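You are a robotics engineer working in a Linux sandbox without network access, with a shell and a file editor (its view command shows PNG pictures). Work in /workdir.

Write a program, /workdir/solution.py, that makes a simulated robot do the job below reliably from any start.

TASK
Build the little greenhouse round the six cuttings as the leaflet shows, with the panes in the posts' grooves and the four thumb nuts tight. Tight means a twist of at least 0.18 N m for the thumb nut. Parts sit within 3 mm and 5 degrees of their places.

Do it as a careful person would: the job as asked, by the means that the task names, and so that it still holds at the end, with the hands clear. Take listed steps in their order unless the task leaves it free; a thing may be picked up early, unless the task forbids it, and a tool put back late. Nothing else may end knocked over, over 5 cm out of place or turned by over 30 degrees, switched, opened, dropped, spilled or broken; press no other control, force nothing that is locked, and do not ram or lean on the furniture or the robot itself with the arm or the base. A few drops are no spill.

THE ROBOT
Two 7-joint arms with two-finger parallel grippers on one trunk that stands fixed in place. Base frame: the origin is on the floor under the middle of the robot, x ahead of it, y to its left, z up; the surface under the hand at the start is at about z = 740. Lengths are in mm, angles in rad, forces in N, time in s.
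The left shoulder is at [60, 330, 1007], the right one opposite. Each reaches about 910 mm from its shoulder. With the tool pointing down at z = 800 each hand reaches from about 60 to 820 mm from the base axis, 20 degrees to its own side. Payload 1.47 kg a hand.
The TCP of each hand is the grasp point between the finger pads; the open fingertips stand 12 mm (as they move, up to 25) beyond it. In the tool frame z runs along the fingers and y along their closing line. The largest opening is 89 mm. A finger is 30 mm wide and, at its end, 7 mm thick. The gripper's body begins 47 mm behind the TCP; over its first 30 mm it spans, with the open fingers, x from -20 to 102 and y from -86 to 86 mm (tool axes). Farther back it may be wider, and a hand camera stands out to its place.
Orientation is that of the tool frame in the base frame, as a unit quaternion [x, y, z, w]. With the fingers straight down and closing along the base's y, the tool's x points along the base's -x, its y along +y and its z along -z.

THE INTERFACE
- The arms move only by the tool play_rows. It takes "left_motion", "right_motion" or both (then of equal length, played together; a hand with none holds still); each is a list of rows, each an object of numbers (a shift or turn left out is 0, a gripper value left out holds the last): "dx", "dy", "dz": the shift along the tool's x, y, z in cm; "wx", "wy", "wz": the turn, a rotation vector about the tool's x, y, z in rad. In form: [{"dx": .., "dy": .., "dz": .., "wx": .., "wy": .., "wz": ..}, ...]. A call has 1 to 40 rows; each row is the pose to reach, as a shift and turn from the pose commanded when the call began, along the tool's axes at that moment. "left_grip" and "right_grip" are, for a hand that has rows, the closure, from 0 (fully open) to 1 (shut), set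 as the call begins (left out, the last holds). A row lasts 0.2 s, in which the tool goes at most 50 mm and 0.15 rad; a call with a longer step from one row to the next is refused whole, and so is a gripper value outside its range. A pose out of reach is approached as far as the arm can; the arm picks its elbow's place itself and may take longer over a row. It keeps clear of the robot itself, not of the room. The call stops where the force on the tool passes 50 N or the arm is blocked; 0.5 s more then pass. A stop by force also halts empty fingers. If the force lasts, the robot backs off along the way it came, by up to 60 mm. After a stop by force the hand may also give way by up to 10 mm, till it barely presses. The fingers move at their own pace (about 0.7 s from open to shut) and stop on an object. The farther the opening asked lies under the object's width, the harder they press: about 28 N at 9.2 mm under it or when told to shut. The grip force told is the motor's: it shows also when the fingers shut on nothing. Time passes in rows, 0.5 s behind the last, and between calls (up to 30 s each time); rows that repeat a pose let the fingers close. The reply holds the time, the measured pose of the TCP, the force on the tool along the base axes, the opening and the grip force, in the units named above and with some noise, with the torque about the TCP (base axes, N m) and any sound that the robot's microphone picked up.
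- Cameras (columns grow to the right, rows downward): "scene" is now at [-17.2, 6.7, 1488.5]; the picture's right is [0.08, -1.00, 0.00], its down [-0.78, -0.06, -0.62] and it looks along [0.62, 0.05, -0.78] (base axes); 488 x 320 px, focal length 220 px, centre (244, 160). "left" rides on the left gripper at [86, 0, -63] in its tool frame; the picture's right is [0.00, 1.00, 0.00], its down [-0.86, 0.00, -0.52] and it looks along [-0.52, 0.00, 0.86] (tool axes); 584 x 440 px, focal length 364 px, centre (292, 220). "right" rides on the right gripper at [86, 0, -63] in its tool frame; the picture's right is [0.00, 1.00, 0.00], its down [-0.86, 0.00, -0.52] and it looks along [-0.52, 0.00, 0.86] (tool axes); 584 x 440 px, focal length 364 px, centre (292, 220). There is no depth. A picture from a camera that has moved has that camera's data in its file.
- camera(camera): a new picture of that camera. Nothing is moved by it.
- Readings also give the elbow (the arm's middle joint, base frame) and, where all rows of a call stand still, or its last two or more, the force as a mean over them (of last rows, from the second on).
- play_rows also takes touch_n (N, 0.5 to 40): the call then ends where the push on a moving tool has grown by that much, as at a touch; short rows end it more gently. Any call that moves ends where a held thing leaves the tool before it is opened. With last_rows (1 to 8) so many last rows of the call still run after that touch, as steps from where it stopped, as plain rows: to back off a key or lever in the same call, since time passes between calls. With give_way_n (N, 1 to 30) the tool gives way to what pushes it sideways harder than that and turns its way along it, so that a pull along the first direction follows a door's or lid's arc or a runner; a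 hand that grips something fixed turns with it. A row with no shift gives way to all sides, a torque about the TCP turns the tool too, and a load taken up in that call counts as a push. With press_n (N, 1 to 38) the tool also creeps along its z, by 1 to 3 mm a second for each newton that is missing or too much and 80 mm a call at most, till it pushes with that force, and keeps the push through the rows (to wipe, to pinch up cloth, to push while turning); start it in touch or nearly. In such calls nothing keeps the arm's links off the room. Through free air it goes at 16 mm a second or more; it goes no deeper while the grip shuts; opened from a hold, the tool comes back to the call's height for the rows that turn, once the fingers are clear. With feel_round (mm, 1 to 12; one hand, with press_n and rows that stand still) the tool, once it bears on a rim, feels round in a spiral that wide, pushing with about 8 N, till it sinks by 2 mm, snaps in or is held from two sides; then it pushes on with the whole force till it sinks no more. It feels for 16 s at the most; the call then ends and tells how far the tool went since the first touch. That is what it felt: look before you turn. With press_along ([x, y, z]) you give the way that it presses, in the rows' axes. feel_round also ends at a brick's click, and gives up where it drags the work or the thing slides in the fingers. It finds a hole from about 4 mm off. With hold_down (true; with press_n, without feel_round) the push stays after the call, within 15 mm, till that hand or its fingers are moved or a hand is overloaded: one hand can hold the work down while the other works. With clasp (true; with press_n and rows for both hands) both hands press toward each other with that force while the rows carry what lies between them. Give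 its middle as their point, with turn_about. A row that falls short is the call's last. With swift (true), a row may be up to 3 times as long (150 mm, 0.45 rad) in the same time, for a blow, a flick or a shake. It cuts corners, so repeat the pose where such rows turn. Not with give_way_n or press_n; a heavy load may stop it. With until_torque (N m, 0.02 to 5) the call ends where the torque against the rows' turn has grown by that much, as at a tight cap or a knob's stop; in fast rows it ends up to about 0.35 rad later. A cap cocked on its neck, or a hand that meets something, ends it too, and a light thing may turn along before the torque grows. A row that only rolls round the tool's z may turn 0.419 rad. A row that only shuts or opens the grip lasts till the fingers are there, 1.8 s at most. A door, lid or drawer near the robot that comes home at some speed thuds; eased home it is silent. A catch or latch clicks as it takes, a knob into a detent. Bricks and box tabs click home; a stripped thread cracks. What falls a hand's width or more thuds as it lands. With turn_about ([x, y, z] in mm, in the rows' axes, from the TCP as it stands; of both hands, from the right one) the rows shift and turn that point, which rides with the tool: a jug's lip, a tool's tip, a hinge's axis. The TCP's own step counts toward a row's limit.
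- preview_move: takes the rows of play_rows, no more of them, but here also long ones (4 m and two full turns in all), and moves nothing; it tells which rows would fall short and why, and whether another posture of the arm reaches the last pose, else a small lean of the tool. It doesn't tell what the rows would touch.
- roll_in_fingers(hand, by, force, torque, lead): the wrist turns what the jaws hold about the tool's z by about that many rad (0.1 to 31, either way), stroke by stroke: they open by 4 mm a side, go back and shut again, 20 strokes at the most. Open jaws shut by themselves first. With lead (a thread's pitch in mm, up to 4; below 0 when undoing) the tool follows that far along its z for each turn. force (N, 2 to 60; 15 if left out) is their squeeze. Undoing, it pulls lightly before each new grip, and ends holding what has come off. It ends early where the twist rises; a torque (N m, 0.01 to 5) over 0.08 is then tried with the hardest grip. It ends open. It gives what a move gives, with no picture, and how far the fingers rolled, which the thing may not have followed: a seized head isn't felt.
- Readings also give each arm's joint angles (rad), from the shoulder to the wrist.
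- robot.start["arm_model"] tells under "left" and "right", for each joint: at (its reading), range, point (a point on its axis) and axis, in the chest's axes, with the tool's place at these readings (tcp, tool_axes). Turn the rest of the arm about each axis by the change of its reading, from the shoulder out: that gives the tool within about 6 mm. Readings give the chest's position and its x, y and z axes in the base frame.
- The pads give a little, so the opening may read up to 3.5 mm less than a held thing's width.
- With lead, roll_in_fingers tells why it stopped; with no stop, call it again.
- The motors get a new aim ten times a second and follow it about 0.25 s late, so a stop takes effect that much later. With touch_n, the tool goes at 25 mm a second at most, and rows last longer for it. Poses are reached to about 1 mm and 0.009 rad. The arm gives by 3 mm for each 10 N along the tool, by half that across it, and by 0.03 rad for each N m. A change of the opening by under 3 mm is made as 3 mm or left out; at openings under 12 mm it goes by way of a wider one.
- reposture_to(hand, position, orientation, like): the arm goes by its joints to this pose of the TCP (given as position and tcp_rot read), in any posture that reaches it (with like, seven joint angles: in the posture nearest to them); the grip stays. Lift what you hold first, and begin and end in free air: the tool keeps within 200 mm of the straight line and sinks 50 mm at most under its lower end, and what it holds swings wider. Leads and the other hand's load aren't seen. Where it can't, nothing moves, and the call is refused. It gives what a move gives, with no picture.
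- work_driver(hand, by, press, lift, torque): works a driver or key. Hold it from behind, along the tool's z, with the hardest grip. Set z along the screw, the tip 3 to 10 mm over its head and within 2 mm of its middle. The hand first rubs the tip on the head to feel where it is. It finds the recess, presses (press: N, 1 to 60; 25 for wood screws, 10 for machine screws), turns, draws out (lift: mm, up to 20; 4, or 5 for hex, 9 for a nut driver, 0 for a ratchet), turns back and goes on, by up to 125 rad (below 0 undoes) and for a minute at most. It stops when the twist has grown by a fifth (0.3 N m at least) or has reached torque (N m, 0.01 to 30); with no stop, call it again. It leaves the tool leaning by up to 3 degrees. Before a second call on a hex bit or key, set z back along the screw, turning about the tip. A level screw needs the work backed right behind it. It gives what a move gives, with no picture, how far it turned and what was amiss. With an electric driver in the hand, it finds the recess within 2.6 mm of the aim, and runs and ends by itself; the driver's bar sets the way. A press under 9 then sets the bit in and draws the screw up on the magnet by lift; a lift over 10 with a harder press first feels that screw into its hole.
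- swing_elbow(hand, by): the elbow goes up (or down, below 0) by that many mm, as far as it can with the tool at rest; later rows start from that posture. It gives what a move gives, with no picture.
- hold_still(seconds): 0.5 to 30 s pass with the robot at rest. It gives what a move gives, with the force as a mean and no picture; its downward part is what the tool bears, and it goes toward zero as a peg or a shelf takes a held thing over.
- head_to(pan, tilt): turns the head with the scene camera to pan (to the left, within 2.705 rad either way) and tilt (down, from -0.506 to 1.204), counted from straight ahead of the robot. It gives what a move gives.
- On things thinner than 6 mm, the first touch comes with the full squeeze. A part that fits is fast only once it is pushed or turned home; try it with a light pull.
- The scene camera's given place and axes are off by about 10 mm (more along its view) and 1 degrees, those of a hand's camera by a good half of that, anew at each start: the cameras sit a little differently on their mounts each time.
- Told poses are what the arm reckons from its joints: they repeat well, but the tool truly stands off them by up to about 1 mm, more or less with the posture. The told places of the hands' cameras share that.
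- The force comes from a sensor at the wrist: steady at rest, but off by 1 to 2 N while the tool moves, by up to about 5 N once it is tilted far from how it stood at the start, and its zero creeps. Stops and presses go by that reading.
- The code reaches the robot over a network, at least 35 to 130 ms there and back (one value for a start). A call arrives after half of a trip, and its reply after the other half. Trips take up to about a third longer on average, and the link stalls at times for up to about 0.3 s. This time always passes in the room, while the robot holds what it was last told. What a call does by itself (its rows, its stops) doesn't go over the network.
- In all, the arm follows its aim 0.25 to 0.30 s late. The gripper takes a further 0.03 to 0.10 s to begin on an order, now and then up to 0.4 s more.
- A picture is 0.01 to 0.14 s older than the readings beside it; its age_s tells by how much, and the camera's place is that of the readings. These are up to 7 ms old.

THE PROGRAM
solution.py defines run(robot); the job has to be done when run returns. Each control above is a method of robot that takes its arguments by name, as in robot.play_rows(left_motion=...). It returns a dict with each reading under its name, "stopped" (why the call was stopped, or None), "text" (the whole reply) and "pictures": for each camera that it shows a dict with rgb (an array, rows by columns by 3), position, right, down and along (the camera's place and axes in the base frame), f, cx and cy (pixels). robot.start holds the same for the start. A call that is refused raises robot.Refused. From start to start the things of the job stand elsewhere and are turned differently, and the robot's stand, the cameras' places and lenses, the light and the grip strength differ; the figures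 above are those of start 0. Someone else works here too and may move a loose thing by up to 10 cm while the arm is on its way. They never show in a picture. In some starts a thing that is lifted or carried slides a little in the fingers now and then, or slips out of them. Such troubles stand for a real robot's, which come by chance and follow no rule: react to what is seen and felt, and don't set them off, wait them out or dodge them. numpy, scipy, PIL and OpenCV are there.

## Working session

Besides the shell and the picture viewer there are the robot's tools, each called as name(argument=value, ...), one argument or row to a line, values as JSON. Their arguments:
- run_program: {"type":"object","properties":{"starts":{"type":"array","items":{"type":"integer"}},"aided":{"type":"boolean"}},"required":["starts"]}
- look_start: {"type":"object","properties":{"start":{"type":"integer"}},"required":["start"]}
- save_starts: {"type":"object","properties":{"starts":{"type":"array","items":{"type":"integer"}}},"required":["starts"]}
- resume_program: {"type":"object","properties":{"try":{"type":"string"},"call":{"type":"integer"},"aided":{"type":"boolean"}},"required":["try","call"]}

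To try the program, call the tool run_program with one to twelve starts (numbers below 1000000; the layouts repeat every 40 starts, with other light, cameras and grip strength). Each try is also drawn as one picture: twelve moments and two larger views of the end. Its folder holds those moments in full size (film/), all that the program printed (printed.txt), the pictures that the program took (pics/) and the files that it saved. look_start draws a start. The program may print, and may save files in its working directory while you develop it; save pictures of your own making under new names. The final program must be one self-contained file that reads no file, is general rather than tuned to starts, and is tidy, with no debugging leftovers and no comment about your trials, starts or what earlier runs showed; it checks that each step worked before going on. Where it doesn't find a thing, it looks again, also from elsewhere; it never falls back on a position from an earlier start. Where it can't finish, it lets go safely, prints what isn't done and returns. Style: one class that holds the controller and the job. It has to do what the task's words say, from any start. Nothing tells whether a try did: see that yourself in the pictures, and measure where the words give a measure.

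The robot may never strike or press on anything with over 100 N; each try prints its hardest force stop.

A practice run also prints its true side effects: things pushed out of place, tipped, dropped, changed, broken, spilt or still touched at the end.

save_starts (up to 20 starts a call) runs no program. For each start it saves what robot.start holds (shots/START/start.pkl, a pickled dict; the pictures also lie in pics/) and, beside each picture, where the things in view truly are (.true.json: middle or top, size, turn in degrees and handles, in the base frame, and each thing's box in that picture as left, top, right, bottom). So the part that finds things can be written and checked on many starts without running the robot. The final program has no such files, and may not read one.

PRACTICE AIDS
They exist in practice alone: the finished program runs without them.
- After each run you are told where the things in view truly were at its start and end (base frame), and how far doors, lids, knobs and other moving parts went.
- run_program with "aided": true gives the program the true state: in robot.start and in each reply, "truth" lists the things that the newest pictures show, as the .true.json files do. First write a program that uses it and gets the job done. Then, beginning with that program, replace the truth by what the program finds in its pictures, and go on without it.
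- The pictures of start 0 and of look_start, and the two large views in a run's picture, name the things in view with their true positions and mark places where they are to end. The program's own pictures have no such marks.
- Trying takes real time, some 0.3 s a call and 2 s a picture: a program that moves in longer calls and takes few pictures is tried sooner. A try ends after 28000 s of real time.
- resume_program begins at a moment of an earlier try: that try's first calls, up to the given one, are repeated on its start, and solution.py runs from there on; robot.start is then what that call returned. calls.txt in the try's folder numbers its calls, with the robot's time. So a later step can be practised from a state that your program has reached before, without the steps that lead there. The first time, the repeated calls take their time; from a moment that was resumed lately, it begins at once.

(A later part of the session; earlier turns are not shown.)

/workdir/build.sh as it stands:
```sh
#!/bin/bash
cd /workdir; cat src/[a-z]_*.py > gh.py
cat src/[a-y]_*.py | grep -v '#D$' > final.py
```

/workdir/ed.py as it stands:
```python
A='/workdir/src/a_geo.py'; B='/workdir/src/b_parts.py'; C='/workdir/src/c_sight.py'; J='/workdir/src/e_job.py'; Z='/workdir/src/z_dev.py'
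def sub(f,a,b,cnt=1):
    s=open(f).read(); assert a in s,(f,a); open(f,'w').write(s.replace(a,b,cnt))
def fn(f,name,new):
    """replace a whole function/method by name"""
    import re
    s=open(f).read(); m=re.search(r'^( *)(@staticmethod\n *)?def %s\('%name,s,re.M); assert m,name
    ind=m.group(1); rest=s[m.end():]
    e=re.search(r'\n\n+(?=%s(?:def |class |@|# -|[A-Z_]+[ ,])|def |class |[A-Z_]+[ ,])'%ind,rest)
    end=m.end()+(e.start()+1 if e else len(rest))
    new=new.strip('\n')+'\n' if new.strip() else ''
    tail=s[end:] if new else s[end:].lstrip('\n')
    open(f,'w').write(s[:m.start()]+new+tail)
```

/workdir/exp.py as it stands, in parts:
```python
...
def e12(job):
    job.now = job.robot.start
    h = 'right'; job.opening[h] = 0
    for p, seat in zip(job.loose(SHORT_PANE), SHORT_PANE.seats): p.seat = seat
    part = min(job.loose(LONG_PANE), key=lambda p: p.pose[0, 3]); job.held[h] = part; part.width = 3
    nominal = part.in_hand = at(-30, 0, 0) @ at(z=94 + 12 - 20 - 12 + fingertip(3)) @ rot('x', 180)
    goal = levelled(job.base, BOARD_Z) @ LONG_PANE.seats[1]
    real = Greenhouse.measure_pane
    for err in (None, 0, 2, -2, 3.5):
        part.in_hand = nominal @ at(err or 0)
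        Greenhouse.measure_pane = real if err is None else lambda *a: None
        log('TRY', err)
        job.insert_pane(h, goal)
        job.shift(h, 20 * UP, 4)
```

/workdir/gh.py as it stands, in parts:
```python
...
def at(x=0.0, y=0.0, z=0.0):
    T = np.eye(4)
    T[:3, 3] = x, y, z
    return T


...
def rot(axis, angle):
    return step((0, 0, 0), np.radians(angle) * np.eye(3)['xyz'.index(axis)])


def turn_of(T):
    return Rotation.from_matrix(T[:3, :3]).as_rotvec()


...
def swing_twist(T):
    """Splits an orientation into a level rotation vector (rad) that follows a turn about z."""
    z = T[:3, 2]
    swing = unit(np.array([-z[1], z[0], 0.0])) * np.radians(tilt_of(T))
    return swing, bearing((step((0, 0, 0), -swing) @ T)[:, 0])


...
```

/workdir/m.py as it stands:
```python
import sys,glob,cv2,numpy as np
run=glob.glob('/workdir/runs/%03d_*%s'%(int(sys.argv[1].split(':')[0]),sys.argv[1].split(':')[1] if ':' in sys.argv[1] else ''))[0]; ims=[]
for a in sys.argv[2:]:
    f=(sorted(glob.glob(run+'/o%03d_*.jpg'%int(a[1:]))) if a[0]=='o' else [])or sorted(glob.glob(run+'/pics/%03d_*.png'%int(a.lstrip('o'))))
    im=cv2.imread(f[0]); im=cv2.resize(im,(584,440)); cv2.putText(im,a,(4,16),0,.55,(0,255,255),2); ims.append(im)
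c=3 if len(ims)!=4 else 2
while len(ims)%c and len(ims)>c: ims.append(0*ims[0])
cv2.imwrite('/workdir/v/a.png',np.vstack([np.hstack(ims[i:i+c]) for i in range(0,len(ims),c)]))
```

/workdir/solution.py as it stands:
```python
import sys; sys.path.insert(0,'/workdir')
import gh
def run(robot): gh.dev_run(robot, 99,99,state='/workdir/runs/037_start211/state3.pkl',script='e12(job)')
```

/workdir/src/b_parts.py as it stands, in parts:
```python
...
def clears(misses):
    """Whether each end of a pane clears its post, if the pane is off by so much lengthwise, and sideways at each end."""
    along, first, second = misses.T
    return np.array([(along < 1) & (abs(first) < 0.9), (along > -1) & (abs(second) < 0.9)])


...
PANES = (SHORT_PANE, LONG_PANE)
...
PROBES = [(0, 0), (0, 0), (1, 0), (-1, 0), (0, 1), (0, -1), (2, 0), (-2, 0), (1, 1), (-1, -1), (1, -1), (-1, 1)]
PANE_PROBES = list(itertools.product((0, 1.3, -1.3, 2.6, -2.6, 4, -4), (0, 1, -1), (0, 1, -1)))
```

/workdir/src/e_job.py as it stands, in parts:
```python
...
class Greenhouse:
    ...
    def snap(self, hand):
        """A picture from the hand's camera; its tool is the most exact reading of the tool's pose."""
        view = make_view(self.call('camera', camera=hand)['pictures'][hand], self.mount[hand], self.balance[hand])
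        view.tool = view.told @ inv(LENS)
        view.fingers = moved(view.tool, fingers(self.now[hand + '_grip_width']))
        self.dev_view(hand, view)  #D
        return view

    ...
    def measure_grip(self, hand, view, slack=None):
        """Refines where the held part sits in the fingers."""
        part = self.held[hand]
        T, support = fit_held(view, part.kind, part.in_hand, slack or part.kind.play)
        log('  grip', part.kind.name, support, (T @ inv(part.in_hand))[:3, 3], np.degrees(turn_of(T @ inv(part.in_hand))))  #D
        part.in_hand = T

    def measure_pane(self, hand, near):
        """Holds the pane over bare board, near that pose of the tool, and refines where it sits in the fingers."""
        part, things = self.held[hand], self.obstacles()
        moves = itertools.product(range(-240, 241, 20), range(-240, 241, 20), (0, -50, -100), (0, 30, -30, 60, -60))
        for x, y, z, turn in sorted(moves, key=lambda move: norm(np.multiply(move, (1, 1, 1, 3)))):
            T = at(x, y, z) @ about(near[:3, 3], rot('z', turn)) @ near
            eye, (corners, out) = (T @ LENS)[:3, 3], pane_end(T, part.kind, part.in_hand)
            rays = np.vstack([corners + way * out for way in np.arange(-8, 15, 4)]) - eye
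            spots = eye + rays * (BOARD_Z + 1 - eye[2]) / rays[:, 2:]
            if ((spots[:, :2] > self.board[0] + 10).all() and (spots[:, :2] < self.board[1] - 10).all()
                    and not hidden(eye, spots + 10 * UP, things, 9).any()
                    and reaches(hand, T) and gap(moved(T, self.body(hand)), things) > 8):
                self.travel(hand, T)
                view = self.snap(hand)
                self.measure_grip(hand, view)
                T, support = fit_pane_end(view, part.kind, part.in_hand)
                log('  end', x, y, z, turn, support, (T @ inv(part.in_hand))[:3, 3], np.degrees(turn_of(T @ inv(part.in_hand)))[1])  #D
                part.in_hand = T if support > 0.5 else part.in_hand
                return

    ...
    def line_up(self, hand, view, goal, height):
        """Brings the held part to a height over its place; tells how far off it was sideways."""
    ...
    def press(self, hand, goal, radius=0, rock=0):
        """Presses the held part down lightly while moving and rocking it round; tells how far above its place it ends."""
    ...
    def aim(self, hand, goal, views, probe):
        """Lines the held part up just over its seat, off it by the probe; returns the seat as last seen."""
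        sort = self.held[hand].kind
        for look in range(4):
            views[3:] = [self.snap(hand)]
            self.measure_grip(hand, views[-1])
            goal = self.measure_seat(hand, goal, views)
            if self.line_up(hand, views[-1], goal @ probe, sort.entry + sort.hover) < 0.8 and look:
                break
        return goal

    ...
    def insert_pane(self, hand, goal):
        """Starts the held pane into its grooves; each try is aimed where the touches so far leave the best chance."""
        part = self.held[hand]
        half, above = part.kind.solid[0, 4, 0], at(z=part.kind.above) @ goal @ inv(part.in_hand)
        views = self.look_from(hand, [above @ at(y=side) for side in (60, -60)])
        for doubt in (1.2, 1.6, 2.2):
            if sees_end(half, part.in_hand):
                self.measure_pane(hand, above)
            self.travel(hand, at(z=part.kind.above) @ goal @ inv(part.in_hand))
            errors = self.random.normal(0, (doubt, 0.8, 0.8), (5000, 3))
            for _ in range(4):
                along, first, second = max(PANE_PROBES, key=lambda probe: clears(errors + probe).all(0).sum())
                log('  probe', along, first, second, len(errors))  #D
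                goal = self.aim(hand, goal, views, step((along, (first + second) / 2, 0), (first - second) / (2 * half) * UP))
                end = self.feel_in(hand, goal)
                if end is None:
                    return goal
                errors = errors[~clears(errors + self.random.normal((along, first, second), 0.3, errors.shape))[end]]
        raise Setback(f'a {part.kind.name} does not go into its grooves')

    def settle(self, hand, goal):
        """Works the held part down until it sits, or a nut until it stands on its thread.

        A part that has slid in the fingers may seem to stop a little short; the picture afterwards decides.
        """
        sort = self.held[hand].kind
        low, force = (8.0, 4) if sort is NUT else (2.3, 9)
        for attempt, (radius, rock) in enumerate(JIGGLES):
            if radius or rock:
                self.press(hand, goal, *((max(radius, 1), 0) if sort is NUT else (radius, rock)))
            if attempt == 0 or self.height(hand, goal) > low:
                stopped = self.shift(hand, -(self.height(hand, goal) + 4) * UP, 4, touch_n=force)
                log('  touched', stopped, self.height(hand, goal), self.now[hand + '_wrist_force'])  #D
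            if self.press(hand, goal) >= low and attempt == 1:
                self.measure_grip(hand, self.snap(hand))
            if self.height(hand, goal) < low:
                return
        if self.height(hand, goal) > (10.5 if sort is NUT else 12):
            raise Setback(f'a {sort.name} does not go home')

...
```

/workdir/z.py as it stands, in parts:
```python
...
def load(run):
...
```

```bash
cd /workdir && grep -E "TRY|enter|probe| end|rror|line|Set" runs/042_start211/log.txt | cut -c1-130;  grep -E " groove" runs/042_start211/log.txt | head -4 | cut -c1-130
```

```text
337 622s TRY None
341 624s  end -40 0 0 0 0.9875502 [0. 0. 0.] -0.40
342 626s  probe 0 0 0 5000
359 644s  enter free
360 645s TRY 0
363 649s  probe 0 0 0 5000
377 665s  enter free
378 666s TRY 2
381 670s  probe 0 0 0 5000
394 685s  enter free
395 687s TRY -2
398 690s  probe 0 0 0 5000
412 706s  enter free
413 708s TRY 3.50
418 714s  probe 0 0 0 5000
430 727s  enter blocked 1.58 [0.4 2.9 2.4] at -134.70
431 728s  probe 1.30 0 0 2205
444 742s  enter blocked 2.91 [0.7 2. 3.2] at -88.26
445 743s  probe 0 0 1 1200
456 755s  enter blocked 0.89 [0.3 0.7 3.6] at -72.70
457 756s  probe 0 0 -1 875
468 768s  enter blocked 1.39 [0. 1.9 2.7] at -76.27
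471 771s  probe 0 0 0 5000
482 784s  enter blocked 1.87 [0.4 2.1 2.5] at -48.13
483 785s  probe 1.30 0 0 2401
494 797s  enter blocked 0.27 [0.3 0.4 3.5] at -56.05
495 798s  probe 2.60 0 0 1426
504 808s  enter blocked -0.02 [0.1 -0.6 2.] at 165.73
505 809s  probe 0 0 -1 1069
516 821s  enter blocked 1.13 [-0.1 1.3 3.4] at -118.50
519 824s  probe 0 0 0 5000
529 835s  enter blocked 0.44 [0.2 0.8 1.4] at -237.22
530 836s  probe 1.30 0 0 2605
540 847s  enter blocked 0.36 [-0.1 1. 3.8] at -83.15
541 848s  probe 2.60 0 0 1678
551 859s  enter blocked -0.09 [-0.2 0.5 4.2] at -68.73
552 860s  probe 4 0 0 1078
562 871s  enter blocked -0.09 [-0.5 -0.4 3.7] at 67.07
  File "/workdir/gh.py", line 2375, in dev_run
  File "<string>", line 1, in <module>
  File "/workdir/exp.py", line 88, in e12
  File "/workdir/gh.py", line 1881, in insert_pane
    raise Setback(f'a {part.kind.name} does not go into its grooves')
gh.Setback: a long pane does not go into its grooves
343 626s  groove 0.82 [0.8 -0.43 -0.81]
343 626s  groove 0.71 [-0.07 -0.2 -0.63]
345 627s  groove 0.85 [-0.19 -0.27 -0.63]
345 627s  groove 0.67 [0. 0.19 -0.45]
```

```bash
cd /workdir && cat > t24.py <<'E'
from z import *
V=load('42')
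for n,v in V.items():
    if v['held']:
        ih=v['held'][1]; T=v['tool']@ih
        if T[2,3]<880: print(n, 'in_hand',ih[:3,3],np.degrees(turn_of(ih@rot('x',180))),'pane',T[:3,3],'%.2f'%swing_twist(T)[1],'base',v['base'][:2,3],'%.2f'%swing_twist(v['base'])[1], v['w'])
E
python3 t24.py | awk 'NR%2==0' | cut -c1-160; python3 m.py 42 o347 o365 o422 o554
```

```text
347 in_hand [-30.69  -0.05  98.47] [ 0.03 -0.4   0.07] pane [523.69  65.66 874.18] 89.39 base [597.68  64.47] -0.46 2.8
366 in_hand [-30.     0.27  98.68] [-0.13 -0.    0.04] pane [523.1   65.11 874.91] 89.73 base [597.51  64.56] -0.43 2.8
401 in_hand [-32.    -0.09  98.68] [ 0.06 -0.    0.06] pane [522.55  65.06 876.08] 89.31 base [597.55  64.46] -0.45 2.8
423 in_hand [-26.5    1.16  98.68] [-0.79  0.    0.22] pane [522.83  65.41 875.02] 89.16 base [597.7  64.6] -0.47 2.8
434 in_hand [-26.5    1.51  98.67] [-0.95  0.    0.15] pane [523.41  67.64 874.55] 89.24 base [597.66  64.59] -0.48 2.8
446 in_hand [-26.5    1.59  98.67] [-0.98  0.    0.11] pane [522.93  66.3  872.47] 89.28 base [597.62  64.62] -0.44 2.8
458 in_hand [-26.5    1.55  98.67] [-1.    0.    0.16] pane [521.75  64.73 872.85] 89.23 base [597.65  64.64] -0.44 2.8
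474 in_hand [-26.5    1.78  98.67] [-1.05  0.    0.03] pane [523.04  65.17 873.98] 89.37 base [597.59  64.58] -0.47 2.8
486 in_hand [-26.49   2.3   98.66] [-1.36  0.   -0.06] pane [523.68  67.09 874.55] 89.44 base [597.72  64.61] -0.46 2.8
498 in_hand [-26.5    2.82  98.65] [-1.64  0.   -0.03] pane [523.07  67.99 874.52] 89.44 base [597.74  64.62] -0.48 2.8
508 in_hand [-26.5    2.75  98.65] [-1.63  0.    0.03] pane [523.35  65.04 874.77] 89.87 base [597.68  64.65] -0.47 2.8
531 in_hand [-26.5    3.95  98.6 ] [-2.42  0.    0.07] pane [522.81  66.23 873.19] 89.34 base [597.68  64.55] -0.46 2.8
542 in_hand [-26.5    4.11  98.59] [-2.5   0.    0.06] pane [523.29  66.19 871.84] 89.34 base [597.6   64.54] -0.45 2.8
553 in_hand [-26.5    3.94  98.6 ] [-2.36  0.    0.01] pane [523.35  67.22 873.43] 89.37 base [597.62  64.62] -0.44 2.8Traceback (most recent call last):
  File "/workdir/m.py", line 5, in <module>
    im=cv2.imread(f[0]); im=cv2.resize(im,(584,440)); cv2.putText(im,a,(4,16),0,.55,(0,255,255),2); ims.append(im)
                  ~^^^
IndexError: list index out of range
```

View /workdir/v/a.png

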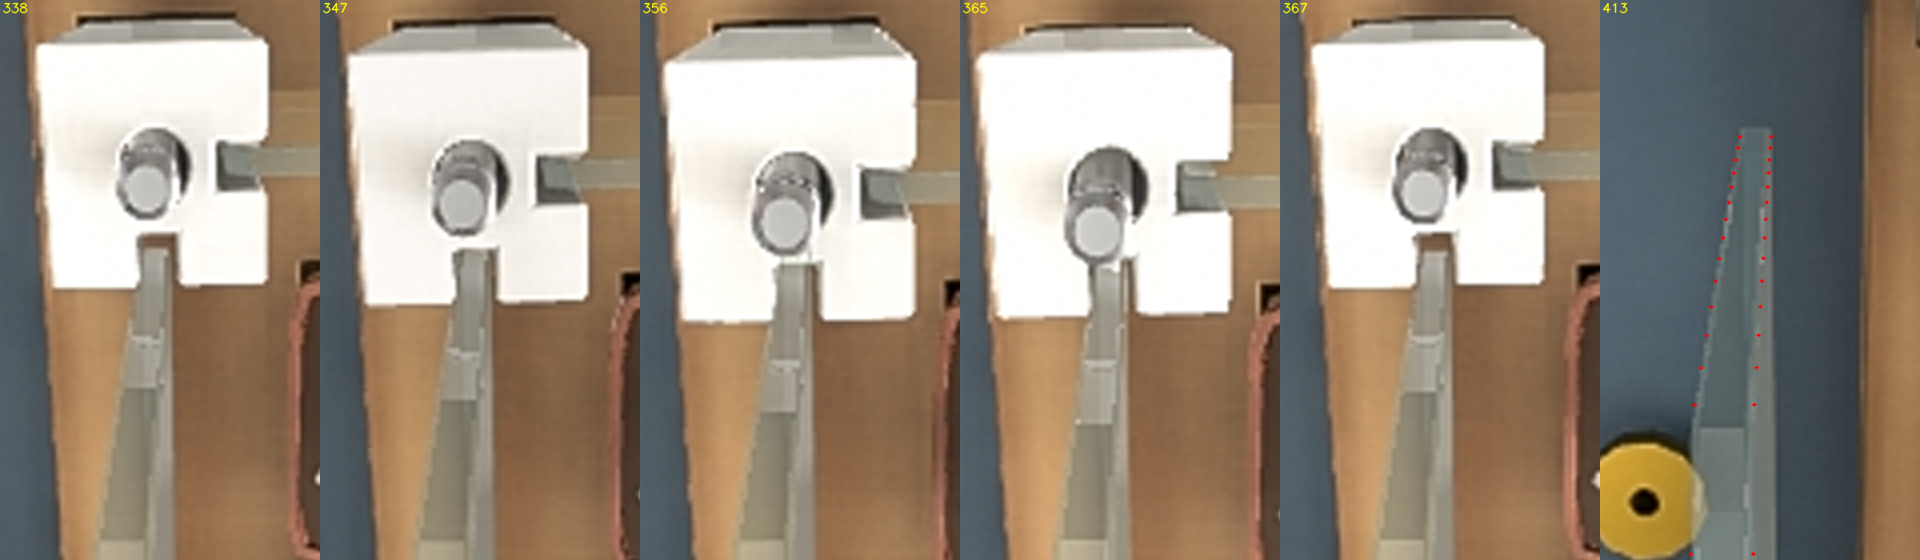

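```bash
cd /workdir && cat > p6.py <<'E'
from ed import *
sub(J,'''            views[3:] = [self.snap(hand)]
            self.measure_grip(hand, views[-1])
''','''            views[3:] = [self.snap(hand)]
            if sort not in PANES:
                self.measure_grip(hand, views[-1])
''')
sub(J,'''            view = self.snap(hand)
            self.measure_grip(hand, view)
            self.line_up(hand, view, goal @ at(*probe), entry + 4)''','''            view = self.snap(hand)
            if part.kind not in PANES:
                self.measure_grip(hand, view)
            self.line_up(hand, view, goal @ at(*probe), entry + 4)''')
sub(J,'''            if self.press(hand, goal) >= low and attempt == 1:
''','''            if self.press(hand, goal) >= low and attempt == 1 and sort not in PANES:
''')
sub(B,'''(along < 1) & (abs(first) < 0.9), (along > -1) & (abs(second) < 0.9)''','''(along < 1.6) & (abs(first) < 1), (along > -1.6) & (abs(second) < 1)''')
sub(B,'''(0, 1.3, -1.3, 2.6, -2.6, 4, -4), (0, 1, -1), (0, 1, -1)''','''(0, 2, -2, 4, -4, 6, -6), (0, 1.2, -1.2), (0, 1.2, -1.2)''')
sub(J,'''for doubt in (1.2, 1.6, 2.2):''','''for doubt in (1.8, 2.5, 3.5):''')
s=open('exp.py').read().replace('(None, 0, 2, -2, 3.5)','(3.5, -3.5, 5.5, (0, 1.6, 0), (0, 0, 1.0))').replace("nominal @ at(err or 0)","nominal @ (at(*err[:2]) @ rot('z', err[2]) if isinstance(err, tuple) else at(err or 0))")
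open('exp.py','w').write(s)
s=open('m.py').read().replace("    im=cv2.imread(f[0])","    if not f: f=[min(glob.glob(run+'/o*.jpg'),key=lambda p:abs(int(p.split('/')[-1][1:].split('_')[0])-int(a[1:])))] if a[0]=='o' else [min(glob.glob(run+'/pics/*.png'),key=lambda p:abs(int(p.split('/')[-1].split('_')[0])-int(a)))]\n    im=cv2.imread(f[0])")
open('m.py','w').write(s)
E
python3 p6.py; ./build.sh
```

```text
(no output)
```

resume_program(
  try="036_start211",
  call=374,
)

```text
start 211: the program ran to its end; ended at 826 s after 184 calls; force stops 0; side effects: gh pane1 is still touched; picture: runs/043_start211/film.png
truly, at the start (base frame, mm): cocoon cutting middle [475.0, 132.0, 791.0], turned -165.0 degrees; cocoon cutting middle [450.0, -213.0, 791.0], turned 174.0 degrees; cocoon cutting middle [455.0, -325.0, 791.0], turned 90.0 degrees; cocoon cutting middle [426.0, -84.0, 791.0], turned -178.0 degrees; cocoon cutting middle [557.0, -196.0, 791.0], turned 172.0 degrees; cocoon cutting middle [579.0, -341.0, 791.0], turned 2.0 degrees; corner post middle [480.0, 470.0, 799.0], turned 0.0 degrees; corner post middle [480.0, 408.0, 799.0], turned -180.0 degrees; corner post middle [480.0, 346.0, 799.0], turned -90.0 degrees; corner post middle [480.0, 284.0, 799.0], turned 90.0 degrees; long pane middle [735.0, -235.0, 796.0], turned -90.0 degrees; long pane middle [690.0, -235.0, 796.0], turned -90.0 degrees; short pane middle [645.0, -235.0, 796.0], turned -90.0 degrees; short pane middle [600.0, -235.0, 796.0], turned -90.0 degrees; greenhouse roof middle [645.0, 365.0, 765.0], turned -90.0 degrees; thumb nut middle [459.0, 217.0, 755.0], turned -172.0 degrees
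truly, at the end (base frame, mm): cocoon cutting middle [567.0, 123.0, 805.0], turned -90.0 degrees; cocoon cutting middle [567.0, 7.0, 805.0], turned -90.0 degrees; cocoon cutting middle [631.0, 65.0, 805.0], turned 90.0 degrees; cocoon cutting middle [631.0, 8.0, 805.0], turned -90.0 degrees; cocoon cutting middle [568.0, 65.0, 805.0], turned -91.0 degrees; cocoon cutting middle [631.0, 123.0, 805.0], turned 90.0 degrees; corner post middle [524.0, -38.0, 816.0], turned 0.0 degrees; corner post middle [675.0, 167.0, 816.0], turned -180.0 degrees; corner post middle [525.0, 168.0, 816.0], turned -90.0 degrees; corner post middle [674.0, -39.0, 816.0], turned 90.0 degrees; long pane middle [735.0, -235.0, 796.0], turned -90.0 degrees; long pane middle [524.0, 65.0, 926.0], turned -91.0 degrees; short pane middle [601.0, 168.0, 818.0], turned 0.0 degrees; short pane middle [598.0, -38.0, 818.0], turned 179.0 degrees; greenhouse roof middle [645.0, 365.0, 765.0], turned -90.0 degrees; thumb nut middle [459.0, 217.0, 755.0], turned -172.0 degrees
ok
calls 521
```

```bash
cd /workdir && grep -E "TRY|enter|probe| end|rror|line|Set" runs/043_start211/log.txt | cut -c1-130
```

```text
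337 622s TRY 3.50
342 628s  probe 0 0 0 5000
353 640s  enter blocked 1.38 [0. 1.3 2.] at -67.64
354 641s  probe 2 0 0 1943
368 658s  enter free
369 659s TRY -3.50
372 662s  probe 0 0 0 5000
385 676s  enter blocked 1.78 [0.1 -1.7 2.2] at 150.30
386 677s  probe -2 0 0 1907
400 693s  enter free
401 695s TRY 5.50
407 702s  probe 0 0 0 5000
419 713s  enter blocked -7.05 [-0.1 0.6 1.7] at -139.38
420 714s  probe 2 0 0 1926
437 731s  enter blocked 6.13 [-0.3 0.3 1.4] at -118.24
438 733s  probe 0 0 1.20 945
444 738s  enter blocked -9.10 [0.1 0.4 2.1] at -90.33
445 738s  probe 0 0 -1.20 659
459 755s  enter blocked 7.26 [0.1 1.9 2.4] at -113.89
462 758s  probe 0 0 0 5000
470 766s  enter blocked -4.30 [0.2 2.3 2.6] at -132.95
471 767s  probe 2 0 0 2228
485 783s  enter free
486 785s TRY (0, 1.6, 0)
489 788s  probe 0 0 0 5000
503 804s  enter free
504 806s TRY (0, 0, 1.0)
507 809s  probe 0 0 0 5000
520 824s  enter free
```

```bash
cd /workdir && wc -l src/*.py && cat build.sh mk.sh && ls runs | tail -8
```

```text
   248 src/a_geo.py
   325 src/b_parts.py
   487 src/c_sight.py
  1147 src/e_job.py
   182 src/z_dev.py
  2389 total
#!/bin/bash
cd /workdir; cat src/[a-z]_*.py > gh.py
cat src/[a-y]_*.py | grep -v '#D$' > final.py
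#!/bin/bash
# mk.sh "args to dev_run"
cd /workdir; ./build.sh
cat > solution.py <<EOF2
import sys; sys.path.insert(0,'/workdir')
import gh
def run(robot): gh.dev_run(robot, $1)
EOF2
036_start211
037_start211
038_start211
039_start211
040_start211
041_start211
042_start211
043_start211
```

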